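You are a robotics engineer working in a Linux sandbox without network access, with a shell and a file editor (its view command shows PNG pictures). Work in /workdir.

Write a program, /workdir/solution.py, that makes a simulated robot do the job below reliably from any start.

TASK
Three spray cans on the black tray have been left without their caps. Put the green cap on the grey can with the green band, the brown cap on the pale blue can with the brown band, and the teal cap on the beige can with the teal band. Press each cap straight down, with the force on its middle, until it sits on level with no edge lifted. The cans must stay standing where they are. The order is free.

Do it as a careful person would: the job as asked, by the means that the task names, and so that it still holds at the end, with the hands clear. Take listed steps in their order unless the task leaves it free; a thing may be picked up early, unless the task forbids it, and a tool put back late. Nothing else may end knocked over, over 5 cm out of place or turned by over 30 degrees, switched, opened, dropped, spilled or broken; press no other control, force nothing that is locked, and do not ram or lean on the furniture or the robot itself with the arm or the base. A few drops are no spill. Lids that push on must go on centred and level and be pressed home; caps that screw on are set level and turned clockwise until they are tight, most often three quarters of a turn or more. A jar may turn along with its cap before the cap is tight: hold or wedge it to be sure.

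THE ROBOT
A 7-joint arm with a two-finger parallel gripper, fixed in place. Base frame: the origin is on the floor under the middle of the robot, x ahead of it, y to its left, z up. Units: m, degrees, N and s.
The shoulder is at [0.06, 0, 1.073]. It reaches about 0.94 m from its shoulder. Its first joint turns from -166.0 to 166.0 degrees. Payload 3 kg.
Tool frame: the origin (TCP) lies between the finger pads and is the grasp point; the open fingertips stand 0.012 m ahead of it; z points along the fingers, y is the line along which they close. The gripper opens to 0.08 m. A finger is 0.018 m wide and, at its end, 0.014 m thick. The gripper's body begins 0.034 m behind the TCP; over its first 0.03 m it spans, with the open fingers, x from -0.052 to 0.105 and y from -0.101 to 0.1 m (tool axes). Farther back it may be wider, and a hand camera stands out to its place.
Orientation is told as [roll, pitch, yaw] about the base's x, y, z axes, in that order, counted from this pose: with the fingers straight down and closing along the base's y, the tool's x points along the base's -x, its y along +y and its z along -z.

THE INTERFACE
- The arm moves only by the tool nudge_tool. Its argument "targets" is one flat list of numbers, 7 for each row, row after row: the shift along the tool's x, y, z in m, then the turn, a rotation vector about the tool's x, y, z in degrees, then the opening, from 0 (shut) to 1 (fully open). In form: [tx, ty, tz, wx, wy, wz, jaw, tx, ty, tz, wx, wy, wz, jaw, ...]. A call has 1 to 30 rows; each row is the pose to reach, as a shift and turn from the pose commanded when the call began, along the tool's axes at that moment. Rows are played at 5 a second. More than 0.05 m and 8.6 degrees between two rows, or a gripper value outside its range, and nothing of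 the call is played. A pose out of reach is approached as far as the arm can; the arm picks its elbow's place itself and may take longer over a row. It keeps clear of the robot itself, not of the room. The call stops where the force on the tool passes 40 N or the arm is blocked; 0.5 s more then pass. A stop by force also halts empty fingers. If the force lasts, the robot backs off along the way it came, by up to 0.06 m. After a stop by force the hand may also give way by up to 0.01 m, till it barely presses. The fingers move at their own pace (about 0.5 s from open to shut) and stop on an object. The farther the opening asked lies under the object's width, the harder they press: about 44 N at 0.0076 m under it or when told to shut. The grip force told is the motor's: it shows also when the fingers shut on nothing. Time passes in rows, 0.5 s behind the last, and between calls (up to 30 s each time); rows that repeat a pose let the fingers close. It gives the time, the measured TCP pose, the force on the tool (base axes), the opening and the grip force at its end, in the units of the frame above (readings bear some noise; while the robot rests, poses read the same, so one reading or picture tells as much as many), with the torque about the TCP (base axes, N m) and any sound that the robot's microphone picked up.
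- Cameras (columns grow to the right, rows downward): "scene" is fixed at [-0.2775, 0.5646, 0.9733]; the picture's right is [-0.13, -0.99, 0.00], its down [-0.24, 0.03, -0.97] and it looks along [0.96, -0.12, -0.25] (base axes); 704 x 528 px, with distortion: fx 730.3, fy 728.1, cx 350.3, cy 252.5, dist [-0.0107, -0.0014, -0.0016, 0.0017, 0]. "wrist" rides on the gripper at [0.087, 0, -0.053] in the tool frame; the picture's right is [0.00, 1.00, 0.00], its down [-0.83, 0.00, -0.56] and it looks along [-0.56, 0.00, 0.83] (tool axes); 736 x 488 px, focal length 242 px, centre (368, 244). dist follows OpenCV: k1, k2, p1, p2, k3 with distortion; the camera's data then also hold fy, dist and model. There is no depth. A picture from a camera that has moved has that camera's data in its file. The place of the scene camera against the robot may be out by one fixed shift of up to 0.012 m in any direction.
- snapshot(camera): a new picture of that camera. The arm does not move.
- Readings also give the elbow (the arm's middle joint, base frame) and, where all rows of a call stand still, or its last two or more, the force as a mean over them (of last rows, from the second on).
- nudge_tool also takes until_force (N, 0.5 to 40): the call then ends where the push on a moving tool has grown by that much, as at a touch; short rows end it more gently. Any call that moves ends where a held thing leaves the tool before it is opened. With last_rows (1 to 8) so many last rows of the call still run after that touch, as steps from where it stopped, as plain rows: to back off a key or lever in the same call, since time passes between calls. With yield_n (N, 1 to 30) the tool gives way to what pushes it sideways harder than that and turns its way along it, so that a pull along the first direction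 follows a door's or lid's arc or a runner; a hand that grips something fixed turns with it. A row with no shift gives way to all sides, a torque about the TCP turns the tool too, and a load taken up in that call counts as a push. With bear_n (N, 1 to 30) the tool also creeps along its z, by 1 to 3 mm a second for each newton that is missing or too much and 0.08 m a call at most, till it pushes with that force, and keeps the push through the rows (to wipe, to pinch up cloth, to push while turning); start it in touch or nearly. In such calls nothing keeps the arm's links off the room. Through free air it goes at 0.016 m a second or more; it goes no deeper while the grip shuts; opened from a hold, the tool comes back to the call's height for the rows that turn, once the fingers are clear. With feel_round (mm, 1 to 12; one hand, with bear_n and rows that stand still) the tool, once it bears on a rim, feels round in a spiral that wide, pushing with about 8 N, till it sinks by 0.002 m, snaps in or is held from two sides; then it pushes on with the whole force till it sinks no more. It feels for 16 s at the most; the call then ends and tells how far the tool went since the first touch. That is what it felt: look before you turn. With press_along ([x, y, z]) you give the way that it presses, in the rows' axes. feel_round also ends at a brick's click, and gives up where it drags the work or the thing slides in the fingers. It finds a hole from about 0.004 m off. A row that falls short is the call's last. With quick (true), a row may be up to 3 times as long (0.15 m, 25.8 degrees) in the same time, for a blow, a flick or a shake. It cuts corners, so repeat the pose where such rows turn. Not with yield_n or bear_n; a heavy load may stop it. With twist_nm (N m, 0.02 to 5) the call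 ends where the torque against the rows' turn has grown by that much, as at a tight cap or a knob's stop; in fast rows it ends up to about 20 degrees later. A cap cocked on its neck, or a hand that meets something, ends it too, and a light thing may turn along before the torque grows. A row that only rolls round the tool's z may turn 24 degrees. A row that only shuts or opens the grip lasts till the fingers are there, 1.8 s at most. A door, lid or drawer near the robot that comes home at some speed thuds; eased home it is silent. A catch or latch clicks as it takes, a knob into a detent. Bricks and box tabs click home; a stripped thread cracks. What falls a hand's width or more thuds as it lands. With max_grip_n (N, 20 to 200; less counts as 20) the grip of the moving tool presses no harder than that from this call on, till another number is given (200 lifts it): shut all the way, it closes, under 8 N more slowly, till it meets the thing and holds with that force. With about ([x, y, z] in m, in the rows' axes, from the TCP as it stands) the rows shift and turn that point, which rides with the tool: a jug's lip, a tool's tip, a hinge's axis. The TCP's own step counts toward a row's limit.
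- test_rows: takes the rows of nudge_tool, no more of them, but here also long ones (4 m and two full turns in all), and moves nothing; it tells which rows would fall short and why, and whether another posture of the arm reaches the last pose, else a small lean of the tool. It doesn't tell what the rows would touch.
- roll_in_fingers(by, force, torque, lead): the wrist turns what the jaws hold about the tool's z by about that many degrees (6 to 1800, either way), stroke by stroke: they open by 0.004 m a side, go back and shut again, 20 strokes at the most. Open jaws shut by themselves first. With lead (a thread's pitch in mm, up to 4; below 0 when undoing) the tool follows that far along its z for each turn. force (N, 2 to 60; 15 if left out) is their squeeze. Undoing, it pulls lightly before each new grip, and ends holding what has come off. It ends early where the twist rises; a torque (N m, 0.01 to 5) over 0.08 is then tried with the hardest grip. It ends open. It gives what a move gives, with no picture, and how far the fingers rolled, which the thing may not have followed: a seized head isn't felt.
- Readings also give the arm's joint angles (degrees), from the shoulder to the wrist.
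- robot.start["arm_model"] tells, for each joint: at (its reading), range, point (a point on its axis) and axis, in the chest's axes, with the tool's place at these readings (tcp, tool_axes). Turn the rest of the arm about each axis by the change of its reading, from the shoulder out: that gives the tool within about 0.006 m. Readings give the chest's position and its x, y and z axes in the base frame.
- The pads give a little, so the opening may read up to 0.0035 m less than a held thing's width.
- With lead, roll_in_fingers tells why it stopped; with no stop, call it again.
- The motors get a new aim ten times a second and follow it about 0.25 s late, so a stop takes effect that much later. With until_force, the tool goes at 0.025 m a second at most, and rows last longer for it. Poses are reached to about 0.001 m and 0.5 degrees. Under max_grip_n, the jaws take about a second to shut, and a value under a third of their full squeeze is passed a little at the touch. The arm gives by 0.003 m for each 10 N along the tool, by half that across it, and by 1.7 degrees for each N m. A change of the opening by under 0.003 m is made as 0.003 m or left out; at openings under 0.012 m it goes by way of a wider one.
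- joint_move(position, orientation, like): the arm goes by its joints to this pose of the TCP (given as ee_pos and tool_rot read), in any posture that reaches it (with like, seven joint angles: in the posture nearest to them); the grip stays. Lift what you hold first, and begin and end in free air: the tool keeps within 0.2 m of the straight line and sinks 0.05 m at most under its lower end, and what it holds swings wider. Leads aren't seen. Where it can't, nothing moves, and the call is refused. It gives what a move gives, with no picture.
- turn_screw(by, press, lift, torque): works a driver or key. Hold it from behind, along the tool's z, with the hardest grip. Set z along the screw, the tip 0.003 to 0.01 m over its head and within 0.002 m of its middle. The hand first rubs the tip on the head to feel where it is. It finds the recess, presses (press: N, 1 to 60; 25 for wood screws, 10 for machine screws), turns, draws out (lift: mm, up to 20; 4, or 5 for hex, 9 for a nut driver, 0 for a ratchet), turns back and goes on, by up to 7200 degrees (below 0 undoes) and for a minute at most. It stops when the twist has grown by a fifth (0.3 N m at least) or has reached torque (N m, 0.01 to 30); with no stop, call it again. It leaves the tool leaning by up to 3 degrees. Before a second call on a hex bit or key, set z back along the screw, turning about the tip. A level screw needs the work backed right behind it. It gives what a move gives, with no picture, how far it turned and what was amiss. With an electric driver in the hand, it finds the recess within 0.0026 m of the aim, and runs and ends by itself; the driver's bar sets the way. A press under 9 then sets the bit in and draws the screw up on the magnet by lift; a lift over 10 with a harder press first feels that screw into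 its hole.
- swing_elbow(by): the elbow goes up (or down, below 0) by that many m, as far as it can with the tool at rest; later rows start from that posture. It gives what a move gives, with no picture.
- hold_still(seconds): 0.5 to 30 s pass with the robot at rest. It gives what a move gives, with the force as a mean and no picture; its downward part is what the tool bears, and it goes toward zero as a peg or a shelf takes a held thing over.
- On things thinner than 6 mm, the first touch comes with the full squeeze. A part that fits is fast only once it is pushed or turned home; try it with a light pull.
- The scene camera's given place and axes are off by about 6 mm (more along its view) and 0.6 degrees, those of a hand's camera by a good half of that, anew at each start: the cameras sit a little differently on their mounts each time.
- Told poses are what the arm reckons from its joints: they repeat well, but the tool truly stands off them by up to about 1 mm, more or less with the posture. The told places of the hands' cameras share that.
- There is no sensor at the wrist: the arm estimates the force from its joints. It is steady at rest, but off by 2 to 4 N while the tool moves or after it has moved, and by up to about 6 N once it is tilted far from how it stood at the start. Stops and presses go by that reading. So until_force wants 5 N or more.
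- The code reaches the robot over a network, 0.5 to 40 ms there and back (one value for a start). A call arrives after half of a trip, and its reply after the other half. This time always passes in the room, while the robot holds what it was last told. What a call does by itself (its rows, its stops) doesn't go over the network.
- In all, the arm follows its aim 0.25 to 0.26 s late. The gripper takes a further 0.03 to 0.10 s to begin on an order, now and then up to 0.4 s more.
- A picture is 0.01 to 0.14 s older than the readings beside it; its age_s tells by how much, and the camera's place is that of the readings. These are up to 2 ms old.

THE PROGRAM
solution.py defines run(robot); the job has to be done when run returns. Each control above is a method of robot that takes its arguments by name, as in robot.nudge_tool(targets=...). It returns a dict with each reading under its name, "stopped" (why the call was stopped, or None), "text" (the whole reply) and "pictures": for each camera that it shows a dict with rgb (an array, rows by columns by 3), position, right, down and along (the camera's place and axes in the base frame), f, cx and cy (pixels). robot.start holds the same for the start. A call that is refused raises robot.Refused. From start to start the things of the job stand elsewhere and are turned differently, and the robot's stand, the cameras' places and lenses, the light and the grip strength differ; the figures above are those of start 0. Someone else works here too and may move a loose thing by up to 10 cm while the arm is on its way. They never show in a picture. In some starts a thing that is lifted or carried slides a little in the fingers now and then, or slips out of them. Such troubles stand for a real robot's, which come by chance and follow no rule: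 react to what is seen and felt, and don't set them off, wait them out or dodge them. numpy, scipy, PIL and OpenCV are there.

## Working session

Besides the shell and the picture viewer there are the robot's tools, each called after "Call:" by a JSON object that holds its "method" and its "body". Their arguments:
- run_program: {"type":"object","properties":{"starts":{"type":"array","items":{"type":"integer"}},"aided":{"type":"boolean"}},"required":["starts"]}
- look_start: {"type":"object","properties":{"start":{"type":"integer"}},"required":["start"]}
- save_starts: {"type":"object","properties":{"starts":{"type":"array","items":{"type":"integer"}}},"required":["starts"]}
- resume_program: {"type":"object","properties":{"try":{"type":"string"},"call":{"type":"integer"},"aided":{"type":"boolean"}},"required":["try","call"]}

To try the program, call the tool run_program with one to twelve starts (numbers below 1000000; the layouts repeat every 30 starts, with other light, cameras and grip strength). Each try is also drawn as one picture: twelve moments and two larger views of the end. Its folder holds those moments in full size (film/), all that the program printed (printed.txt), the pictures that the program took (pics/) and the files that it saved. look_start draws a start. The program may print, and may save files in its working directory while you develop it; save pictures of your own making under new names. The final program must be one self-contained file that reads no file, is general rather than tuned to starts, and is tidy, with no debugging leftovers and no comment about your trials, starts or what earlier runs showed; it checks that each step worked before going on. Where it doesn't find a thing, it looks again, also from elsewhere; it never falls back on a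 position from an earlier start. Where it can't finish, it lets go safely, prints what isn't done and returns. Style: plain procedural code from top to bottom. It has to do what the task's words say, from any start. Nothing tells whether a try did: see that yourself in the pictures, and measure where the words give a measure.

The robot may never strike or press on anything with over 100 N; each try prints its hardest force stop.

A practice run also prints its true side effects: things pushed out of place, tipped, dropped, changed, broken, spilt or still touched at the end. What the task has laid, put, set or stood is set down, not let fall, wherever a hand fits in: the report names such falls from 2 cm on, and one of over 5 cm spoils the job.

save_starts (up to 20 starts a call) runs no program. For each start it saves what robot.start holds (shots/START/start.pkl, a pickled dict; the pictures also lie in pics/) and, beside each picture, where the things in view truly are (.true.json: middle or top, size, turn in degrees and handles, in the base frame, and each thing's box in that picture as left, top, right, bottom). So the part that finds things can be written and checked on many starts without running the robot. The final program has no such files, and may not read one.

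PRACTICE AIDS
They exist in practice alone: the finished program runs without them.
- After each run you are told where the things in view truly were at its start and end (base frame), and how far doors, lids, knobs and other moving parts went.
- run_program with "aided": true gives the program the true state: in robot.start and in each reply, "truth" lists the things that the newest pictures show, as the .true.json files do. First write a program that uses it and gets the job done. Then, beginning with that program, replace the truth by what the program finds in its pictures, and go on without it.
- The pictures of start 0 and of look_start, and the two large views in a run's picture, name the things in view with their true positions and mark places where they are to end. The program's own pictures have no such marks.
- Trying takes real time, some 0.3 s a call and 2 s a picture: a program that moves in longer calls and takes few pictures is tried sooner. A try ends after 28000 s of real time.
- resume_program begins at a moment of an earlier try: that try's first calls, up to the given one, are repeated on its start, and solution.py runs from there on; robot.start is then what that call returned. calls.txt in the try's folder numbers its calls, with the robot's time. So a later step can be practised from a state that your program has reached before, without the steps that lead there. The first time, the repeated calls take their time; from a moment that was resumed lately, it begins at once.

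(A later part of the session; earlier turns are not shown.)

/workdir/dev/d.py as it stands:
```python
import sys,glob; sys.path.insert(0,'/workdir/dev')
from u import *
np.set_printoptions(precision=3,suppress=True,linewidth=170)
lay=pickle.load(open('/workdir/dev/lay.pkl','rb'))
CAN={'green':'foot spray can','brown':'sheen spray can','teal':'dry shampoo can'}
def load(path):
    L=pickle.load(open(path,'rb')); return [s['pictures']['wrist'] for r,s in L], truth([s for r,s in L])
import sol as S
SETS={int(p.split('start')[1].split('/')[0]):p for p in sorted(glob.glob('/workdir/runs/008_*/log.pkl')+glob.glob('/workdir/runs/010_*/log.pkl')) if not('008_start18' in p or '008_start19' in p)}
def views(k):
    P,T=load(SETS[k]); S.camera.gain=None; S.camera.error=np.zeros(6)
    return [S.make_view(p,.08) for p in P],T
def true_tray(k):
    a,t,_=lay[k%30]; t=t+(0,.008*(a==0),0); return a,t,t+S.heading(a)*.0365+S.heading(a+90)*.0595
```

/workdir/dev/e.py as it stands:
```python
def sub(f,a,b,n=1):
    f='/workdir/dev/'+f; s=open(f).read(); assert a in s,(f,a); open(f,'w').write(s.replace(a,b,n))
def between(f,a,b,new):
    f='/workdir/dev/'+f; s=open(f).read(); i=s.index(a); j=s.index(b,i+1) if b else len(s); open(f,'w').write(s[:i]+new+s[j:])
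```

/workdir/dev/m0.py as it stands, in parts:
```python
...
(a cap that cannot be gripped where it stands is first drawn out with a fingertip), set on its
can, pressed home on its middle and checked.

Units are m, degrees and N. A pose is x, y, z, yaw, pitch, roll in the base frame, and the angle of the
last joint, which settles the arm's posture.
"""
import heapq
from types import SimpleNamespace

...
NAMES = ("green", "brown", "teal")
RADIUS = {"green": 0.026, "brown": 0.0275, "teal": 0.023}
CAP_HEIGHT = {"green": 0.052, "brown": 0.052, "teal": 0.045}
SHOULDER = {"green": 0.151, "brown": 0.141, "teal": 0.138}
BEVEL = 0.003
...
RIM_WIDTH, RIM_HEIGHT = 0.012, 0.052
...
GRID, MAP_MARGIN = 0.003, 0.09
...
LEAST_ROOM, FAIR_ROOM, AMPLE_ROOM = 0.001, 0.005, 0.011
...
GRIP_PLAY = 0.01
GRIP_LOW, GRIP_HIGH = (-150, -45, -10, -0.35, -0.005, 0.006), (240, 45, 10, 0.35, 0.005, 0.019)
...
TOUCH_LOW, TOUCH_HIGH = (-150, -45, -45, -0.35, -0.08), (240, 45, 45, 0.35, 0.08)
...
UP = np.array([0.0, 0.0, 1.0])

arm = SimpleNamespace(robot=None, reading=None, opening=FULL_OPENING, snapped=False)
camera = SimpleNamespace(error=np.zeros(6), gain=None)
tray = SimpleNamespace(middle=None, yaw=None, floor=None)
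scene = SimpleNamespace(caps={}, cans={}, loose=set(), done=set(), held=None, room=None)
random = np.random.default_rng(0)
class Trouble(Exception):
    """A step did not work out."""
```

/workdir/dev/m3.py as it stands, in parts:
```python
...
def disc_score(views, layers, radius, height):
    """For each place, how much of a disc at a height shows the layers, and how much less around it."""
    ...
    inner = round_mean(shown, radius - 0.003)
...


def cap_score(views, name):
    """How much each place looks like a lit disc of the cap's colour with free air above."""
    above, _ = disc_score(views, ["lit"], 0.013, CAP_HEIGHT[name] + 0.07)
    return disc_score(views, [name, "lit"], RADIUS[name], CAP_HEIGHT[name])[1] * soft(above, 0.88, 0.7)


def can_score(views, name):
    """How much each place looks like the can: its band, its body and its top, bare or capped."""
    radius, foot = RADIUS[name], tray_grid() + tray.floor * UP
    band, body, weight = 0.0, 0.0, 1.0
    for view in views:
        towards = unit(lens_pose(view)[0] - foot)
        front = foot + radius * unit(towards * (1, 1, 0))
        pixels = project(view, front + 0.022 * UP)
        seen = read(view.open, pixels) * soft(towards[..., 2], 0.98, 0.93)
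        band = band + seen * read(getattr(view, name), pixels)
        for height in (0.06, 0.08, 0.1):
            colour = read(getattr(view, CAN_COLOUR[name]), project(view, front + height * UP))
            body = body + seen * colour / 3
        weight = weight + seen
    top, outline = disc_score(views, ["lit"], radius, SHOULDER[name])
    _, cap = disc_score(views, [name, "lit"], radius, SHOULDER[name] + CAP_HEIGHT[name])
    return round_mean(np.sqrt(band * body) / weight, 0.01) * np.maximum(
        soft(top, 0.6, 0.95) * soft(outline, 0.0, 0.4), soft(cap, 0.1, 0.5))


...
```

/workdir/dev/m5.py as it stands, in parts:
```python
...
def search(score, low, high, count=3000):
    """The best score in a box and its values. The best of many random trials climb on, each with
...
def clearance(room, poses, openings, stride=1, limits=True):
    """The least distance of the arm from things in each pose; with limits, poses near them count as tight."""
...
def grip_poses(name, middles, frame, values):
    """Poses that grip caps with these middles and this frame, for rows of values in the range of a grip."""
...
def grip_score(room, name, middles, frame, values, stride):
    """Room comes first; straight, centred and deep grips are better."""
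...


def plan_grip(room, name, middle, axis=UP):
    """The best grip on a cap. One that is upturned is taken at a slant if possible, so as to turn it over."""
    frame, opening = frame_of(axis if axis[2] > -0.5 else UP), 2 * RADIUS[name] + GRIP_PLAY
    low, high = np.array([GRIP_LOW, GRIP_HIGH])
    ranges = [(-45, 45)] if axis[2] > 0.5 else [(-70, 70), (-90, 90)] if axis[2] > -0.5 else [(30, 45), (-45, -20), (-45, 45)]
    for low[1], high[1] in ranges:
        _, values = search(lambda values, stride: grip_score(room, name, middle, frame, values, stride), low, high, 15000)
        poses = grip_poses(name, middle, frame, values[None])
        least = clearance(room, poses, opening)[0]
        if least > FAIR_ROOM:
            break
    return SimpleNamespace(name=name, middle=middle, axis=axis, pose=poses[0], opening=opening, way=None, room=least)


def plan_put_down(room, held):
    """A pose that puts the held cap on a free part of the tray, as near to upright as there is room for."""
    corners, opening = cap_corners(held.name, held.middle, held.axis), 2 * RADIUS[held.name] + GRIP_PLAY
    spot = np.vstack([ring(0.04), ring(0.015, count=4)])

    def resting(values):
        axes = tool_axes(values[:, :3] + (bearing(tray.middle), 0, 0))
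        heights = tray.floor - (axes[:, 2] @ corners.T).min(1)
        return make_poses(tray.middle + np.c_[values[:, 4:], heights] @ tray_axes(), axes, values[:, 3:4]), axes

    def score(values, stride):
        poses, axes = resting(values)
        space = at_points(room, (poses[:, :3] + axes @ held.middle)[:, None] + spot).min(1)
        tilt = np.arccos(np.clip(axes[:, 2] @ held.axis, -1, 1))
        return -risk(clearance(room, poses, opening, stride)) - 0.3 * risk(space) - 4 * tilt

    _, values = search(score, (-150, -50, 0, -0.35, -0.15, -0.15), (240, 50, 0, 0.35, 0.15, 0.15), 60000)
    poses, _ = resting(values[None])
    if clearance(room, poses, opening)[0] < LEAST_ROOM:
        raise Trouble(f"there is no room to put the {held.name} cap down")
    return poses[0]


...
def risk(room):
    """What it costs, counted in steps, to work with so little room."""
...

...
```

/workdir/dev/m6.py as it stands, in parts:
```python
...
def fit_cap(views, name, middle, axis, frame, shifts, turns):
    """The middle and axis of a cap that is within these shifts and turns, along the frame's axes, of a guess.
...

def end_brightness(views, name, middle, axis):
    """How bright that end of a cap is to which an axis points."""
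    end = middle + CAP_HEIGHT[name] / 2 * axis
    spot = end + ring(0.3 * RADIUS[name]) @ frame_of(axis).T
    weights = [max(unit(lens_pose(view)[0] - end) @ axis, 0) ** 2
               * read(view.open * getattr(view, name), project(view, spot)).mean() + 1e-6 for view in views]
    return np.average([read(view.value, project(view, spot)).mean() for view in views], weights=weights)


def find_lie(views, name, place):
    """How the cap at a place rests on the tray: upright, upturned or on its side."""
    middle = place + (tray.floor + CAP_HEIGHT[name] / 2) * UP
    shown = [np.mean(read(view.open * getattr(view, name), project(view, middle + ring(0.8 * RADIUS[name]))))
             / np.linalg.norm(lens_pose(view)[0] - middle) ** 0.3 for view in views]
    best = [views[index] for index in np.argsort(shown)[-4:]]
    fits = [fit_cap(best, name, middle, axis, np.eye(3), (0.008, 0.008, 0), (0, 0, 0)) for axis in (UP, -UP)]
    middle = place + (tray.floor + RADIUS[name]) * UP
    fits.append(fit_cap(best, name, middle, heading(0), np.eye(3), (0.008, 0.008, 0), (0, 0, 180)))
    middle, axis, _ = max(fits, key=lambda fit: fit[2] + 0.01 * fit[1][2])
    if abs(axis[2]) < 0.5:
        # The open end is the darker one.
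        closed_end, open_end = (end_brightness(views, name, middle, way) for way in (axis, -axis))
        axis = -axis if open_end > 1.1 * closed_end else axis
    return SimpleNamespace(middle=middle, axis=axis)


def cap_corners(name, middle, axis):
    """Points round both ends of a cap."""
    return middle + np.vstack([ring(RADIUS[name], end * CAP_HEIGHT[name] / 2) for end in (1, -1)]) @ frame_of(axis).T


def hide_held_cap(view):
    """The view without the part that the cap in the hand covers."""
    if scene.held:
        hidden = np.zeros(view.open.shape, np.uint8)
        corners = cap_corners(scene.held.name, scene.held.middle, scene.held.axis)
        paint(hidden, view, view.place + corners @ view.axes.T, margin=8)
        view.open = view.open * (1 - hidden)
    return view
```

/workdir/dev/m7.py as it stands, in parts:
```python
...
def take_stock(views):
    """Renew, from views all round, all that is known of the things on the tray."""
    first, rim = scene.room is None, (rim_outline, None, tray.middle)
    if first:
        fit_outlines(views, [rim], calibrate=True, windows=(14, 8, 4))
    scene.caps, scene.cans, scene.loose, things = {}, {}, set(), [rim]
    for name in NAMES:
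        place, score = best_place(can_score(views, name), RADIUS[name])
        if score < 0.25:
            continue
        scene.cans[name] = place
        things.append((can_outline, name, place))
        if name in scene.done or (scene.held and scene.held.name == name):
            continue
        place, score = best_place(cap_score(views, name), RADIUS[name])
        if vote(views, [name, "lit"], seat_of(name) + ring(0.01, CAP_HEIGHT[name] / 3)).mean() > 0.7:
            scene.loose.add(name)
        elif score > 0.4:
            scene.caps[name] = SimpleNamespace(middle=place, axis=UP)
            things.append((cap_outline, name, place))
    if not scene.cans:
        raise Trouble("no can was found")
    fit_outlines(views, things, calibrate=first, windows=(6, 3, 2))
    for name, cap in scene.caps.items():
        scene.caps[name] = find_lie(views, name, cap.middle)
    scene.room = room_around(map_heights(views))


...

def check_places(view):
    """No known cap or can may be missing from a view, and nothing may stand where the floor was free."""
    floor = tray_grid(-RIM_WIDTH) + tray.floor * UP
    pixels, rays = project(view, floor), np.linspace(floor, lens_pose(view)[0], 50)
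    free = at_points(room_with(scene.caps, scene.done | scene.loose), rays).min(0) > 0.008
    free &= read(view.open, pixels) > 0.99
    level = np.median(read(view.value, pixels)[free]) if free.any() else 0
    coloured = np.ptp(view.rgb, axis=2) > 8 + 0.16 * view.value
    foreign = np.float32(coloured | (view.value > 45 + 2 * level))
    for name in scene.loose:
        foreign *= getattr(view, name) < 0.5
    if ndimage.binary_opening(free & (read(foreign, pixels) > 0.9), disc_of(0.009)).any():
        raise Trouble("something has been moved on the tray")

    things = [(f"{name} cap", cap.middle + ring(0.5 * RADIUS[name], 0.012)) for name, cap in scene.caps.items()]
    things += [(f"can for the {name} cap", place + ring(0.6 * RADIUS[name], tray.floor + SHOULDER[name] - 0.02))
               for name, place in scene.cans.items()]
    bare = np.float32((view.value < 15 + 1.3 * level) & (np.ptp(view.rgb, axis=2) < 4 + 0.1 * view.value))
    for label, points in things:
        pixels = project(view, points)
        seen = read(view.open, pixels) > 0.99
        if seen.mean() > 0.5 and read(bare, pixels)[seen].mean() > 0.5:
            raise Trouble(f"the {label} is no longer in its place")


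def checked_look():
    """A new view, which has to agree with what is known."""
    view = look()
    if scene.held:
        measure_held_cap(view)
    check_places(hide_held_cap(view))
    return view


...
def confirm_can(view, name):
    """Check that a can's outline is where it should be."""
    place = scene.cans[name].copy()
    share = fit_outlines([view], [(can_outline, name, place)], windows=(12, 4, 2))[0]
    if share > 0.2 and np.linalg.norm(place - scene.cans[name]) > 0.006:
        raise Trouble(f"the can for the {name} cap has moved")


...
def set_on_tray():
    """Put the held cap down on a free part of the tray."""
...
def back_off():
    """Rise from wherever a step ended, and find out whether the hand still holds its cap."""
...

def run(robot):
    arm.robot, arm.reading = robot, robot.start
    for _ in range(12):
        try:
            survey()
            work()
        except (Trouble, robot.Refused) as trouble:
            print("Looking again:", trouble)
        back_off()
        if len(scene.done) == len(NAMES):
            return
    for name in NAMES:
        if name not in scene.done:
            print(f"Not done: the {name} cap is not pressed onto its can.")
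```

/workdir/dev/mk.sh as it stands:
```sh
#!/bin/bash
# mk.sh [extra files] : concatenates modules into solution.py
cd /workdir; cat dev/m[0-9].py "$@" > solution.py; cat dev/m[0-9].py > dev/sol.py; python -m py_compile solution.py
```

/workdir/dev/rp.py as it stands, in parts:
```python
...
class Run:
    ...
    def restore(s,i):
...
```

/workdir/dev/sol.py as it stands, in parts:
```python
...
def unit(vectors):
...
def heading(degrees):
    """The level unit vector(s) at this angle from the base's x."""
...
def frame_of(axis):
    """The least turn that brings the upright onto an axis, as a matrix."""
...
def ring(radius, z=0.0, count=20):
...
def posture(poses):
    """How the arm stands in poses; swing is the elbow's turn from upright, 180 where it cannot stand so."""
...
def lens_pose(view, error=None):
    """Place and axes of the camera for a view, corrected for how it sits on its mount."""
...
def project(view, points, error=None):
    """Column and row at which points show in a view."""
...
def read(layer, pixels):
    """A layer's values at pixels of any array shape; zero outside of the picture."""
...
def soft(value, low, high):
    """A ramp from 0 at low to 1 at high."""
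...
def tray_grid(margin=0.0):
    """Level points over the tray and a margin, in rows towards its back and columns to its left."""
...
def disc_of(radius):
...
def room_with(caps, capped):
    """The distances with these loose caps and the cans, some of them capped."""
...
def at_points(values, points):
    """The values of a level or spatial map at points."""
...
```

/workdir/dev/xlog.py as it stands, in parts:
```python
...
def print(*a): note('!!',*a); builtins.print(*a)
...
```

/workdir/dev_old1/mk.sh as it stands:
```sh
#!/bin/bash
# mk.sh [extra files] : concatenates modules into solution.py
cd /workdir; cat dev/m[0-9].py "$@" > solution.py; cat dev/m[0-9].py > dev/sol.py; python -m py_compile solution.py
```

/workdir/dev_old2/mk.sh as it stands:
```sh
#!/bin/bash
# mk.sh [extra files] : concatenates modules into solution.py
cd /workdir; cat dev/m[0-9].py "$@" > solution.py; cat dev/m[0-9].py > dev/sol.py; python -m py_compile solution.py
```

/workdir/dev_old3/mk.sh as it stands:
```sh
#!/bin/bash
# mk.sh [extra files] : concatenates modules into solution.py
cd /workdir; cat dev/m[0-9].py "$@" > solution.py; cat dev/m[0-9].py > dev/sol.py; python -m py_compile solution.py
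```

```bash
cd /workdir/dev; python - <<'E'
from e import *
between('m6.py','def end_brightness(','def cap_corners(','''def end_brightness(views, name, middle, axis):
    """How bright the middle and the rim are of that end of a cap to which an axis points."""
    end = middle + CAP_HEIGHT[name] / 2 * axis
    rings = end + np.stack([ring(share * RADIUS[name]) for share in (0.3, 0.9, 0.95, 1)]) @ frame_of(axis).T
    values, weights = [], []
    for view in views:
        value, colour = (read(layer, project(view, rings)) for layer in (view.value, view.open * getattr(view, name)))
        values.append((value[0].mean(), np.percentile((value * colour)[1:], 80)))
        weights.append(max(unit(lens_pose(view)[0] - end) @ axis, 0) ** 2 * colour[0].mean() + 1e-6)
    return np.average(values, 0, weights)


def find_lie(views, name, place):
    """How the cap at a place rests on the tray: upright, upturned or on its side. Its open end is dark."""
    standing, lying = (place + (tray.floor + height) * UP for height in (CAP_HEIGHT[name] / 2, RADIUS[name]))
    core, rim = end_brightness(views, name, standing, UP)
    if core < 0.65 * rim:
        return SimpleNamespace(middle=standing, axis=-UP)
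    shown = [np.mean(read(view.open * getattr(view, name), project(view, standing + ring(0.8 * RADIUS[name]))))
             / np.linalg.norm(lens_pose(view)[0] - standing) ** 0.3 for view in views]
    best = [views[index] for index in np.argsort(shown)[-4:]]
    standing, _, upright = fit_cap(best, name, standing, UP, np.eye(3), (0.008, 0.008, 0), (0, 0, 0))
    lying, axis, toppled = fit_cap(best, name, lying, heading(0), np.eye(3), (0.008, 0.008, 0), (0, 0, 180))
    if toppled < upright + 0.01:
        return SimpleNamespace(middle=standing, axis=UP)
    closed_end, open_end = (end_brightness(views, name, lying, way)[0] for way in (axis, -axis))
    return SimpleNamespace(middle=lying, axis=-axis if open_end > 1.1 * closed_end else axis)


''')
between('m3.py','def cap_score(','def can_score(','''def cap_score(views, name):
    """How much each place looks like a disc of the cap's colour, lit or not, with free air above."""
    above, _ = disc_score(views, ["lit"], 0.013, CAP_HEIGHT[name] + 0.07)
    discs = [disc_score(views, layers, RADIUS[name], CAP_HEIGHT[name])[1] for layers in ([name, "lit"], [name])]
    return np.max(discs, 0) * soft(above, 0.88, 0.7)


''')
sub('m7.py','''    for name in NAMES:
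        if name not in scene.done:
            print(''','''    if scene.held:
        with contextlib.suppress(Trouble, robot.Refused):
            set_on_tray()
        back_off()
    for name in NAMES:
        if name not in scene.done:
            print(''')
sub('m0.py','import heapq\n','import contextlib\n')
E
cd ..; dev/mk.sh dev/xlog.py; grep -n "joint_move" runs/028_start82/calls.txt
```

```text
29:29 44.7 s joint_move
42:42 71.6 s joint_move
52:52 97.2 s joint_move
64:64 123.8 s joint_move
120:120 236.2 s joint_move
132:132 263.4 s joint_move
136:136 270.4 s joint_move
158:158 319.3 s joint_move
```

Call:
{"method": "resume_program", "body": {"try": "runs/028_start82", "call": 136, "aided": true}}

```text
start 82: the program ran to its end; ended at 942 s after 361 calls; force stops 0; side effects: dry shampoo can/cap tipped; picture: runs/029_start82/film.png
truly, at the start (base frame, m): foot spray can middle [0.338, 0.594, 0.649], turned -166.0 degrees; sheen spray can middle [0.412, 0.387, 0.644], turned 171.0 degrees; dry shampoo can middle [0.348, 0.477, 0.643], turned -2.0 degrees; dry shampoo can button middle [0.348, 0.477, 0.727], slid to -0.0 (shut 0.0, open 0.003); sheen spray can button middle [0.412, 0.387, 0.73], slid to -0.0 (shut 0.0, open 0.003); foot spray can button middle [0.338, 0.594, 0.74], slid to -0.0 (shut 0.0, open 0.003); toothbrush middle [0.282, 0.656, 0.664], turned 12.0 degrees; toothbrush middle [0.252, 0.669, 0.664], turned -60.0 degrees; dry shampoo can cap middle [0.428, 0.541, 0.588], turned 45.0 degrees; toothbrush middle [0.304, 0.681, 0.664], turned 85.0 degrees; dental floss box middle [0.192, 0.59, 0.583], turned 47.0 degrees; toothbrush middle [0.255, 0.701, 0.664], turned -131.0 degrees; toothbrush middle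 [0.287, 0.709, 0.664], turned 157.0 degrees; foam cleanser bottle pump middle [0.517, 0.65, 0.731], slid to -0.0 (shut 0.0, open 0.014); sun lotion bottle flip lid middle [0.479, 0.694, 0.747], turned to -0.0 degrees (shut 0.0, open 150.0); face mist bottle spray button middle [0.331, 0.747, 0.724], slid to -0.0 (shut 0.0, open 0.005)
truly, at the end (base frame, m): foot spray can middle [0.338, 0.594, 0.649], turned -166.0 degrees; sheen spray can middle [0.412, 0.387, 0.644], turned 171.0 degrees; dry shampoo can middle [0.348, 0.477, 0.643], turned -2.0 degrees; dry shampoo can button middle [0.348, 0.477, 0.727], slid to -0.0 (shut 0.0, open 0.003); foot spray can cap middle [0.338, 0.594, 0.745], turned 105.0 degrees; sheen spray can button middle [0.412, 0.387, 0.73], slid to -0.0 (shut 0.0, open 0.003); foam cleanser bottle pump middle [0.517, 0.65, 0.731], slid to -0.0 (shut 0.0, open 0.014); body oil spray spray button middle [0.581, 0.651, 0.764], slid to -0.0 (shut 0.0, open 0.005); sun lotion bottle flip lid middle [0.479, 0.694, 0.747], turned to -0.0 degrees (shut 0.0, open 150.0); leave-in spray spray button middle [0.629, 0.624, 0.759], slid to -0.0 (shut 0.0, open 0.005); setting spray can cap middle [0.434, 0.726, 0.719], turned 5.0 degrees; foam cleanser bottle middle [0.52, 0.651, 0.634], turned -85.0 degrees; dry shampoo can cap middle [0.453, 0.518, 0.588], turned -173.0 degrees; sheen spray can cap middle [0.554, 0.533, 0.592], turned 45.0 degrees; sun lotion bottle middle [0.479, 0.694, 0.654], turned -5.0 degrees; body oil spray middle [0.581, 0.651, 0.658], turned 35.0 degrees
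truly, parts that move: dry shampoo can button slides from 0 (shut) to 3 (open) mm: -0 at the start, -0 to -0 on the way, -0 at the end; sheen spray can button slides from 0 (shut) to 3 (open) mm: -0 at the start, -0 to -0 on the way, -0 at the end; foot spray can button slides from 0 (shut) to 3 (open) mm: -0 at the start, -0 to -0 on the way, -0 at the end; foam cleanser bottle pump slides from 0 (shut) to 14 (open) mm: -0 at the start, -0 to -0 on the way, -0 at the end; sun lotion bottle flip lid turns from 0 (shut) to 150 (open) degrees: -0 at the start, -0 to -0 on the way, -0 at the end; face mist bottle spray button slides from 0 (shut) to 5 (open) mm: -0 at the start, -0 to -0 on the way, -0 at the end; body oil spray spray button slides from 0 (shut) to 5 (open) mm: -0 at the start, -0 to -0 on the way, -0 at the end; leave-in spray spray button slides from 0 (shut) to 5 (open) mm: -0 at the start, -0 to -0 on the way, -0 at the end
Looking again: the teal cap is no longer in its place
Looking again: the teal cap is no longer in its place
Looking again: the teal cap is no longer in its place
Looking again: the teal cap is no longer in its place
Looking again: the teal cap is no longer in its place
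Looking again: the teal cap is no longer in its place
Looking again: the teal cap is no longer in its place
Looking again: the teal cap is no longer in its place
Looking again: the teal cap is no longer in its place
Looking again: the teal cap is no longer in its place
Looking again: the teal cap is no longer in its place
Looking again: the teal cap is no longer in its place
Not done: the brown cap is not pressed onto its can.
Not done: the teal cap is not pressed onto its can.
```

```bash
cd /workdir; d=$(ls -d runs/* | tail -1); echo $d; grep "find_lie\|^!!\|^pick\|^drag\|set_on\|^press\|err" $d/trace.txt | cut -c1-130 | head -90
```

```text
runs/029_start82
  find_lie green [ 0.36 -0.93  0.  ] true None
  find_lie brown [0. 0. 1.] true None
  find_lie teal [-0. -0. -1.] true None
pick green  r11 [66, -20, -2, -86]
!! Looking again: the teal cap is no longer in its place
  find_lie green [ 0.36 -0.93  0.  ] true None
  find_lie brown [0. 0. 1.] true None
  find_lie teal [-0. -0. -1.] true None
pick green  r11 [-117, 20, -9, 95]
  fit_cap green d[-0.8,0.7,0.0] tilt0.0 q0.31 | err [0.1,0.5,0.1] tilt 90.0 true 90
set_on_can green
  fit_cap green d[-0.6,-0.1,0.7] tilt0.0 q0.35 | err [-0.6,0.3,-1.3] tilt 90.2 true 90
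  fit_cap green d[-0.7,-0.1,0.7] tilt0.0 q0.35 | err [-0.6,0.3,-1.4] tilt 90.2 true 90
  fit_cap green d[-0.8,-0.0,1.5] tilt0.0 q0.40 | err [-0.9,2.3,-0.5] tilt 15.2 true 15
  fit_cap green d[0.0,0.0,-0.1] tilt0.0 q0.40 | err [-0.8,2.0,0.2] tilt 14.8 true 14
press green
!! Looking again: the teal cap is no longer in its place
  find_lie brown [0. 0. 1.] true None
  find_lie teal [-0. -0. -1.] true None
press green
  fit_cap green d[0.4,-0.4,-0.6] tilt0.9 q0.54 | err [0.6,0.0,-0.6] tilt 0.9 true 0
  fit_cap green d[0.8,0.2,-1.9] tilt0.6 q0.54 | err [1.0,0.7,-0.9] tilt 0.6 true 0
pick teal  r11 [-75, 30, -6, 50]
!! Looking again: the teal cap is no longer in its place
  find_lie brown [0. 0. 1.] true None
  find_lie teal [-0. -0. -1.] true None
pick teal  r11 [-75, 30, -6, 52]
!! Looking again: the teal cap is no longer in its place
  find_lie brown [0. 0. 1.] true None
  find_lie teal [-0. -0. -1.] true None
pick teal  r11 [-75, 30, -6, 51]
!! Looking again: the teal cap is no longer in its place
  find_lie brown [0. 0. 1.] true None
  find_lie teal [-0. -0. -1.] true None
pick teal  r11 [-75, 30, -6, 52]
!! Looking again: the teal cap is no longer in its place
  find_lie brown [0. 0. 1.] true None
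  find_lie teal [-0. -0. -1.] true None
pick teal  r10 [-74, 30, -5, 50]
!! Looking again: the teal cap is no longer in its place
  find_lie brown [0. 0. 1.] true None
  find_lie teal [-0. -0. -1.] true None
pick teal  r11 [-75, 30, -6, 55]
!! Looking again: the teal cap is no longer in its place
  find_lie brown [0. 0. 1.] true None
  find_lie teal [-0. -0. -1.] true None
pick teal  r11 [-75, 30, -6, 52]
!! Looking again: the teal cap is no longer in its place
  find_lie brown [0. 0. 1.] true None
  find_lie teal [-0. -0. -1.] true None
pick teal  r11 [-75, 30, -5, 51]
!! Looking again: the teal cap is no longer in its place
  find_lie brown [0. 0. 1.] true None
  find_lie teal [-0. -0. -1.] true None
pick teal  r10 [-74, 30, -5, 51]
!! Looking again: the teal cap is no longer in its place
  find_lie brown [0. 0. 1.] true None
  find_lie teal [-0. -0. -1.] true None
pick teal  r11 [-75, 30, -6, 52]
!! Looking again: the teal cap is no longer in its place
!! Not done: the brown cap is not pressed onto its can.
!! Not done: the teal cap is not pressed onto its can.
```

```bash
cd /workdir/dev; python - <<'E'
from e import *
between('m7.py','def check_places(','def checked_look(','''def alarm(message):
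    """Have the tray surveyed anew, unless the same sign has led to that twice already."""
    scene.alarms.append(message)
    if scene.alarms.count(message) <= 2:
        raise Trouble(message)


def check_places(view):
    """No known cap or can may be missing from a view, and nothing may stand where the floor was free."""
    floor = tray_grid(-RIM_WIDTH) + tray.floor * UP
    pixels, rays = project(view, floor), np.linspace(floor, lens_pose(view)[0], 50)
    free = at_points(room_with(scene.caps, scene.done | scene.loose), rays).min(0) > 0.008
    free &= read(view.open, pixels) > 0.99
    level = np.median(read(view.value, pixels)[free]) if free.any() else 0
    coloured = np.ptp(view.rgb, axis=2) > 8 + 0.16 * view.value
    foreign = np.float32(coloured | (view.value > 45 + 2 * level))
    for name in scene.loose:
        foreign *= getattr(view, name) < 0.5
    if ndimage.binary_opening(free & (read(foreign, pixels) > 0.9), disc_of(0.009)).any():
        alarm("something has been moved on the tray")

    things = [(f"{name} cap", cap.middle + ring(0.5 * RADIUS[name], 0.012)) for name, cap in scene.caps.items()]
    things += [(f"can for the {name} cap", place + ring(0.6 * RADIUS[name], tray.floor + SHOULDER[name] - 0.02))
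               for name, place in scene.cans.items()]
    bare = np.float32((view.value < 15 + 1.3 * level) & (np.ptp(view.rgb, axis=2) < 4 + 0.1 * view.value))
    for label, points in things:
        pixels = project(view, points)
        seen = read(view.open, pixels) > 0.99
        if seen.mean() > 0.5 and read(bare, pixels)[seen].mean() > 0.5:
            alarm(f"the {label} is no longer in its place")


''')
sub('m0.py','held=None, room=None)','held=None, room=None, alarms=[])')
sub('m7.py','''        raise Trouble(f"the can for the {name} cap has moved")''','''        alarm(f"the can for the {name} cap has moved")''')
E
cd ..; dev/mk.sh dev/xlog.py;  grep -n -B3 "^!!" runs/029_start82/trace.txt | grep look | head -5
```

```text
49-  look 12
123-  look 29
188-  look 42
228-  look 53
268-  look 64
```

Call:
{"method": "resume_program", "body": {"try": "runs/028_start82", "call": 136, "aided": true}}

```text
start 82: the program ran to its end; ended at 1078 s after 444 calls; force stops 0; side effects: dry shampoo can/cap tipped; picture: runs/030_start82/film.png
truly, at the start (base frame, m): foot spray can middle [0.338, 0.594, 0.649], turned -166.0 degrees; sheen spray can middle [0.412, 0.387, 0.644], turned 171.0 degrees; dry shampoo can middle [0.348, 0.477, 0.643], turned -2.0 degrees; dry shampoo can button middle [0.348, 0.477, 0.727], slid to -0.0 (shut 0.0, open 0.003); sheen spray can button middle [0.412, 0.387, 0.73], slid to -0.0 (shut 0.0, open 0.003); foot spray can button middle [0.338, 0.594, 0.74], slid to -0.0 (shut 0.0, open 0.003); toothbrush middle [0.282, 0.656, 0.664], turned 12.0 degrees; toothbrush middle [0.252, 0.669, 0.664], turned -60.0 degrees; dry shampoo can cap middle [0.428, 0.541, 0.588], turned 45.0 degrees; toothbrush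 middle [0.304, 0.681, 0.664], turned 85.0 degrees; dental floss box middle [0.192, 0.59, 0.583], turned 47.0 degrees; toothbrush middle [0.255, 0.701, 0.664], turned -131.0 degrees; toothbrush middle [0.287, 0.709, 0.664], turned 157.0 degrees; foam cleanser bottle pump middle [0.517, 0.65, 0.731], slid to -0.0 (shut 0.0, open 0.014); sun lotion bottle flip lid middle [0.479, 0.694, 0.747], turned to -0.0 degrees (shut 0.0, open 150.0); face mist bottle spray button middle [0.331, 0.747, 0.724], slid to -0.0 (shut 0.0, open 0.005)
truly, at the end (base frame, m): foot spray can middle [0.338, 0.594, 0.649], turned -166.0 degrees; sheen spray can middle [0.411, 0.387, 0.644], turned 171.0 degrees; dry shampoo can middle [0.348, 0.477, 0.643], turned -2.0 degrees; foot spray can cap middle [0.338, 0.594, 0.745], turned 101.0 degrees; dry shampoo can button middle [0.348, 0.477, 0.727], slid to -0.0 (shut 0.0, open 0.003); sun lotion bottle flip lid middle [0.479, 0.694, 0.747], turned to -0.0 degrees (shut 0.0, open 150.0); face mist bottle spray button middle [0.331, 0.747, 0.724], slid to -0.0 (shut 0.0, open 0.005); setting spray can cap middle [0.434, 0.726, 0.719], turned 5.0 degrees; toothbrush middle [0.282, 0.656, 0.664], turned 12.0 degrees; toothbrush middle [0.304, 0.681, 0.664], turned 85.0 degrees; foam cleanser bottle pump middle [0.517, 0.65, 0.731], slid to -0.0 (shut 0.0, open 0.014); toothbrush middle [0.252, 0.669, 0.664], turned -60.0 degrees; toothbrush middle [0.287, 0.709, 0.664], turned 157.0 degrees; toothbrush middle [0.255, 0.701, 0.664], turned -131.0 degrees; coffee scrub tube middle [0.383, 0.715, 0.663], turned 80.0 degrees; sheen spray can cap middle [0.411, 0.387, 0.735], turned 40.0 degrees
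truly, parts that move: dry shampoo can button slides from 0 (shut) to 3 (open) mm: -0 at the start, -0 to -0 on the way, -0 at the end; sheen spray can button slides from 0 (shut) to 3 (open) mm: -0 at the start, -0 to -0 on the way, -0 at the end; foot spray can button slides from 0 (shut) to 3 (open) mm: -0 at the start, -0 to -0 on the way, -0 at the end; foam cleanser bottle pump slides from 0 (shut) to 14 (open) mm: -0 at the start, -0 to -0 on the way, -0 at the end; sun lotion bottle flip lid turns from 0 (shut) to 150 (open) degrees: -0 at the start, -0 to -0 on the way, -0 at the end; face mist bottle spray button slides from 0 (shut) to 5 (open) mm: -0 at the start, -0 to -0 on the way, -0 at the end; body oil spray spray button slides from 0 (shut) to 5 (open) mm: -0 at the start, -0 to -0 on the way, -0 at the end; leave-in spray spray button slides from 0 (shut) to 5 (open) mm: -0 at the start, -0 to -0 on the way, -0 at the end
Looking again: the teal cap is no longer in its place
Looking again: the teal cap is no longer in its place
Looking again: no cap can be reached
Looking again: no cap can be reached
Looking again: the teal cap has moved
Looking again: stopped in row 6: the force on the tool changed by as much as was asked; the commanded pose now lies on the row's line, as far along as the tool got
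Looking again: stopped in row 6: the force on the tool changed by as much as was asked; the commanded pose now lies on the row's line, as far along as the tool got
Looking again: stopped in row 17: the held thing left the tool; the commanded pose is now the measured one
Looking again: no cap can be reached
Not done: the teal cap is not pressed onto its can.
```

```bash
cd /workdir; d=$(ls -d runs/* | tail -1); echo $d; grep "find_lie teal\|^!!\|^pick\|^drag\|set_on\|^press\|teal.*err" $d/trace.txt | cut -c1-130 | head -70
```

```text
runs/030_start82
  find_lie teal [-0. -0. -1.] true None
pick green  r11 [65, -20, -1, -83]
set_on_can green
!! Looking again: the teal cap is no longer in its place
set_on_can green
press green
  find_lie teal [-0. -0. -1.] true None
pick teal  r11 [-75, 30, -6, 52]
!! Looking again: the teal cap is no longer in its place
  find_lie teal [-0. -0. -1.] true None
pick teal  r11 [-74, 30, -5, 51]
  fit_cap teal d[0.3,0.5,0.0] tilt0.0 q0.32 | err [0.1,1.1,0.3] tilt 180.0 true 180
  set_on_tray [0.4, 0.54, 0.64, 163.1, -37.7, -0.3, -126.4]
  find_lie teal [-0.95  0.31  0.  ] true None
drag brown [-0.4,25.8] r12 [30, 1, 0, -25]
pick brown  r11 [34, -5, 0, -34]
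set_on_can brown
press brown
!! Looking again: no cap can be reached
  find_lie teal [-0.95  0.32  0.  ] true None
!! Looking again: no cap can be reached
  find_lie teal [0. 0. 1.] true None
pick teal  r11 [-39, 3, 0, 45]
  fit_cap teal d[-18.0,-0.8,0.0] tilt0.0 q0.20 | err [-17.7,-0.7,-0.7] tilt 0.0 true 90
!! Looking again: the teal cap has moved
  find_lie teal [ 0.95 -0.31 -0.  ] true None
pick teal  r11 [-66, 49, -4, 39]
  fit_cap teal d[0.5,-0.2,0.0] tilt0.0 q0.39 | err [0.2,-0.2,-0.2] tilt 90.0 true 90
set_on_can teal
  fit_cap teal d[0.2,-0.1,0.1] tilt0.0 q0.33 | err [0.2,0.3,0.3] tilt 89.8 true 90
  fit_cap teal d[-0.7,0.1,-0.2] tilt3.2 q0.33 | err [1.0,0.1,-0.1] tilt 86.6 true 90
  fit_cap teal d[-1.8,0.1,0.7] tilt0.0 q0.37 | err [-1.4,2.2,1.5] tilt 0.4 true 180
  fit_cap teal d[-1.0,-0.1,-0.0] tilt2.7 q0.36 | err [-0.3,1.9,1.5] tilt 2.8 true 180
  fit_cap teal d[-1.7,-0.3,0.4] tilt0.0 q0.32 | err [-3.0,2.5,1.9] tilt 0.1 true 180
  fit_cap teal d[-1.7,-0.3,0.4] tilt0.1 q0.32 | err [-3.0,2.5,2.0] tilt 0.1 true 180
!! Looking again: stopped in row 6: the force on the tool changed by as much as was asked; the commanded pose now lies on the row'
set_on_can teal
  fit_cap teal d[-0.0,-0.3,0.0] tilt0.0 q0.30 | err [4.0,-0.8,-2.0] tilt 56.4 true 123
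  fit_cap teal d[1.8,0.1,-0.7] tilt0.1 q0.30 | err [2.6,-0.1,-0.9] tilt 56.3 true 123
  fit_cap teal d[0.1,0.4,-0.0] tilt0.0 q0.37 | err [-3.1,2.2,1.7] tilt 0.2 true 180
  fit_cap teal d[0.1,0.4,0.0] tilt0.0 q0.37 | err [-3.1,2.2,1.7] tilt 0.2 true 180
  fit_cap teal d[-0.1,0.1,-0.0] tilt0.0 q0.33 | err [-3.4,2.3,2.6] tilt 0.2 true 180
  fit_cap teal d[0.0,0.0,-0.1] tilt0.2 q0.33 | err [-3.3,2.3,2.6] tilt 0.1 true 180
!! Looking again: stopped in row 6: the force on the tool changed by as much as was asked; the commanded pose now lies on the row'
  set_on_tray [0.4, 0.54, 0.64, 163.4, -36.0, -0.1, -149.8]
  find_lie teal [-0. -0. -1.] true None
pick teal  r14 [-35, 30, 0, 28]
  fit_cap teal d[-0.6,-0.1,0.0] tilt0.0 q0.31 | err [-1.0,-0.2,0.3] tilt 180.0 true 180
!! Looking again: stopped in row 17: the held thing left the tool; the commanded pose is now the measured one
  find_lie teal [ 0.08 -1.    0.  ] true None
!! Looking again: no cap can be reached
!! Not done: the teal cap is not pressed onto its can.
```

```bash
cd /workdir/dev; cat > t32.py <<'E'
from rp import *
for run in ('030_start82','025_start82','023_start82'):
    r=Run(run); r.restore(0); last=None
    for line in open(f'/workdir/runs/{run}/trace.txt'):
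        if line.startswith('  look'): last=int(line.split()[1])
        if line.startswith('  survey') and last+1<len(r.L):
            r.restore(last+1); V=[r.view(i) for i in range(last-9,last+1)]
            for n,c in S.scene.caps.items():
                if abs(c.axis[2])<.5 and n=='teal' and run[:3]=='030': print(run[:3],last,n,c.axis.round(1),'closed',S.end_brightness(V,n,c.middle,c.axis).round(),'open',S.end_brightness(V,n,c.middle,-c.axis).round())
        if line.startswith('  look') and last+1<len(r.L):
            v=r.restore(last); h=S.scene.held
            if h and abs(h.axis[2])<.95 and run[:3]!='023':
                m,a=v.place+v.axes@h.middle,v.axes@h.axis; f=S.unit(S.lens_pose(v)[0]-m)@a; s=np.sign(f)
                if r.L[last][0]['ee_pos'][2]<.9: print('   hand',run[:3],last,h.name,h.axis.round(1),'facing %.2f'%(S.unit(S.lens_pose(v)[0]-m-s*a*.024)@a),S.end_brightness([v],h.name,m,s*a).round())
E
python t32.py | awk '!/hand/ || (NR%2==0)' | head -50
```

```text
   hand 030 19 green [ 0.9 -0.  -0.3] facing 0.96 [82. 51.]
   hand 030 21 green [ 0.9 -0.  -0.3] facing 0.96 [80. 34.]
   hand 030 23 green [ 0.9 -0.  -0.3] facing 0.96 [124.  79.]
   hand 030 25 green [ 0.9 -0.  -0.3] facing 0.96 [92. 63.]
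   hand 030 27 green [ 0.9 -0.  -0.3] facing 0.96 [85. 41.]
030 64 teal [-0.9  0.3  0. ] closed [18. 33.] open [20. 46.]
030 86 teal [-0.9  0.3  0. ] closed [18. 40.] open [19. 51.]
030 109 teal [ 1.  -0.3 -0. ] closed [21. 47.] open [18. 32.]
   hand 030 114 teal [-0.7  0.  -0.8] facing 0.13 [52. 53.]
   hand 030 119 teal [-0.7  0.  -0.8] facing 0.12 [75. 74.]
   hand 030 121 teal [-0.7  0.  -0.8] facing 0.12 [65. 65.]
   hand 030 123 teal [-0.7  0.  -0.8] facing 0.12 [129. 105.]
   hand 030 125 teal [-0.7  0.  -0.8] facing 0.12 [79. 90.]
   hand 030 127 teal [-0.7  0.  -0.8] facing 0.12 [61. 62.]
   hand 030 132 teal [-0.7  0.  -0.8] facing 0.12 [68. 69.]
   hand 030 134 teal [-0.7  0.  -0.8] facing 0.12 [70. 70.]
   hand 030 136 teal [-0.7  0.  -0.8] facing 0.12 [134. 111.]
   hand 030 138 teal [-0.7  0.  -0.8] facing 0.12 [86. 96.]
   hand 025 29 brown [ 0.4 -0.  -0.9] facing 0.82 [56. 78.]
   hand 025 36 green [ 0.9  0.  -0.3] facing 0.95 [107.  16.]
   hand 025 38 green [ 0.9  0.  -0.3] facing 0.95 [119.  70.]
   hand 025 44 teal [-0.9  0.  -0.3] facing -0.39 [18. 58.]
   hand 025 50 green [ 0.7  0.  -0.7] facing 0.97 [71.  2.]
   hand 025 52 green [ 0.7  0.  -0.7] facing 0.95 [86. 87.]
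```

```bash
cd /workdir; dev/mk.sh; awk 'length>120 {print FILENAME": "FNR": "length": "$0}' dev/m?.py; python -m pyflakes solution.py 2>&1 | head; python - <<'E'
import ast,re,collections
src=open('/workdir/solution.py').read(); t=ast.parse(src)
names=[n.name for n in t.body if isinstance(n,(ast.FunctionDef,ast.ClassDef))]+[x.id for n in t.body if isinstance(n,ast.Assign) for tt in n.targets for x in ast.walk(tt) if isinstance(x,ast.Name)]
print([n for n in names if len(re.findall(r'\b'+n+r'\b',src))<2])
for f in ast.walk(t):
    if isinstance(f,ast.FunctionDef):
        st={x.id for x in ast.walk(f) if isinstance(x,ast.Name) and isinstance(x.ctx,ast.Store)}|{a.arg for a in f.args.args}
        ld={x.id for x in ast.walk(f) if isinstance(x,ast.Name) and isinstance(x.ctx,ast.Load)}
        if st-ld-{'_'}: print(f.name,st-ld-{'_'})
E
```

```text
dev/m4.py: 46: 123:     known += [(cap.middle * (1, 1, 0), RADIUS[name] + 0.012 * np.hypot(*cap.axis[:2])) for name, cap in scene.caps.items()]
dev/m5.py: 71: 126:     ranges = [(-45, 45)] if axis[2] > 0.5 else [(-70, 70), (-90, 90)] if axis[2] > -0.5 else [(30, 45), (-45, -20), (-45, 45)]
dev/m5.py: 73: 122:         _, values = search(lambda values, stride: grip_score(room, name, middle, frame, values, stride), low, high, 15000)
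dev/m5.py: 169: 122:         off_middle = np.maximum(np.hypot(values[:, 7], values[:, 8]) + 0.003, np.hypot(values[:, 7] + lean, values[:, 8]))
dev/m5.py: 176: 122:     best, values = search(score, (*TOUCH_LOW, -90, 0.008, -0.018, -0.018), (*TOUCH_HIGH, 360, 0.09, 0.002, 0.018), 150000)
dev/m5.py: 196: 127:     toll = np.where((gap > -0.004) & (touch > -0.012), GRID * soft(gap, 0.005, -0.001) + 0.002 * np.minimum(risk(touch), 6), 9)
dev/m6.py: 23: 125:     for size, height, faces, inner in ((radius, -half, (-axes, outward), 0.6), (radius, half - BEVEL, (outward, slope), 0.3),
python3.13: No module named pyflakes
[]
cap_outline {'view', 'foot'}
rim_outline {'name'}
```

```bash
cd /workdir/dev; python - <<'E'
from e import *
sub('m0.py','''can, pressed home on its middle and checked.

Units are m, degrees and N. A pose is x, y, z, yaw, pitch, roll in the base frame, and the angle of the
last joint, which settles the arm's posture.''','''can, pressed home on its middle and checked. Whenever a check fails, the hand backs off and the
tray is surveyed anew, so that a thing that was moved or a cap that fell is found again.

Units are m, degrees and N. A pose is x, y, z, yaw, pitch, roll in the base frame, and the angle
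of the last joint, which settles the arm's posture. A cap is told by its middle and its axis,
which points to its closed end.''')
sub('m0.py','''arm = SimpleNamespace(''','''# What is known so far. Of the caps, scene.caps are still to be taken, scene.loose lie on their cans
# unpressed, and scene.held is in the hand, told in the tool's axes.
arm = SimpleNamespace(''')
sub('m4.py','''    known += [(cap.middle * (1, 1, 0), RADIUS[name] + 0.012 * np.hypot(*cap.axis[:2])) for name, cap in scene.caps.items()]
''','''    known += [(cap.middle * (1, 1, 0), RADIUS[name] + 0.012 * np.hypot(*cap.axis[:2]))
              for name, cap in scene.caps.items()]
''')
between('m5.py','def plan_grip(','def plan_put_down(','''def plan_grip(room, name, middle, axis=UP):
    """The best grip on a cap. One that is upturned is taken at a slant if possible, so as to turn it over."""
    frame, opening = frame_of(axis if axis[2] > -0.5 else UP), 2 * RADIUS[name] + GRIP_PLAY
    if axis[2] > 0.5:
        pitch_ranges = [(-45, 45)]
    elif axis[2] > -0.5:
        pitch_ranges = [(-70, 70), (-90, 90)]
    else:
        pitch_ranges = [(30, 45), (-45, -20), (-45, 45)]

    def score(values, stride):
        return grip_score(room, name, middle, frame, values, stride)

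    bounds = np.array([GRIP_LOW, GRIP_HIGH])
    for pitches in pitch_ranges:
        bounds[:, 1] = pitches
        poses = grip_poses(name, middle, frame, search(score, *bounds, 15000)[1][None])
        least = clearance(room, poses, opening)[0]
        if least > FAIR_ROOM:
            break
    return SimpleNamespace(name=name, middle=middle, axis=axis, pose=poses[0], opening=opening, way=None, room=least)


''')
sub('m5.py','''        off_middle = np.maximum(np.hypot(values[:, 7], values[:, 8]) + 0.003, np.hypot(values[:, 7] + lean, values[:, 8]))
''','''        ahead, aside = values[:, 7:].T
        off_middle = np.maximum(np.hypot(ahead, aside) + 0.003, np.hypot(ahead + lean, aside))
''')
sub('m5.py','''    best, values = search(score, (*TOUCH_LOW, -90, 0.008, -0.018, -0.018), (*TOUCH_HIGH, 360, 0.09, 0.002, 0.018), 150000)
''','''    # After the touch come the stroke's heading and length, and how far the finger is ahead and aside of the middle.
    low, high = (*TOUCH_LOW, -90, 0.008, -0.018, -0.018), (*TOUCH_HIGH, 360, 0.09, 0.002, 0.018)
    best, values = search(score, low, high, 150000)
''')
sub('m5.py','''    toll = np.where((gap > -0.004) & (touch > -0.012), GRID * soft(gap, 0.005, -0.001) + 0.002 * np.minimum(risk(touch), 6), 9)
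''','''    toll = GRID * soft(gap, 0.005, -0.001) + 0.002 * np.minimum(risk(touch), 6)
    toll[(gap <= -0.004) | (touch <= -0.012)] = 9
''')
sub('m5.py','''    _, values = search(score, (-150, -50, 0, -0.35, -0.15, -0.15)''','''    # The values are yaw, pitch, roll, the forearm's slant and the place on the tray.
    _, values = search(score, (-150, -50, 0, -0.35, -0.15, -0.15)''')
sub('m6.py','''    for size, height, faces, inner in ((radius, -half, (-axes, outward), 0.6), (radius, half - BEVEL, (outward, slope), 0.3),
''','''    for size, height, faces, inner in ((radius, -half, (-axes, outward), 0.6),
                                       (radius, half - BEVEL, (outward, slope), 0.3),
''')
sub('m7.py','''    things = [(f"{name} cap", cap.middle + ring(0.5 * RADIUS[name], 0.012)) for name, cap in scene.caps.items()]
''','''    things = [(f"{name} cap", cap.middle + ring(0.5 * RADIUS[name], 0.012))
              for name, cap in scene.caps.items() if cap.axis[2] > -0.5]
''')
sub('m7.py','''def run(robot):
''','''def run(robot):
    """Survey and work, over again after each trouble, till all caps are on."""
''')
E
cd ..; dev/mk.sh; awk 'length>120 {print FILENAME": "FNR": "length": "$0}' dev/m?.py; cp -r dev dev_old4; dev/mk.sh dev/xlog.py
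```

```text
(no output)
```

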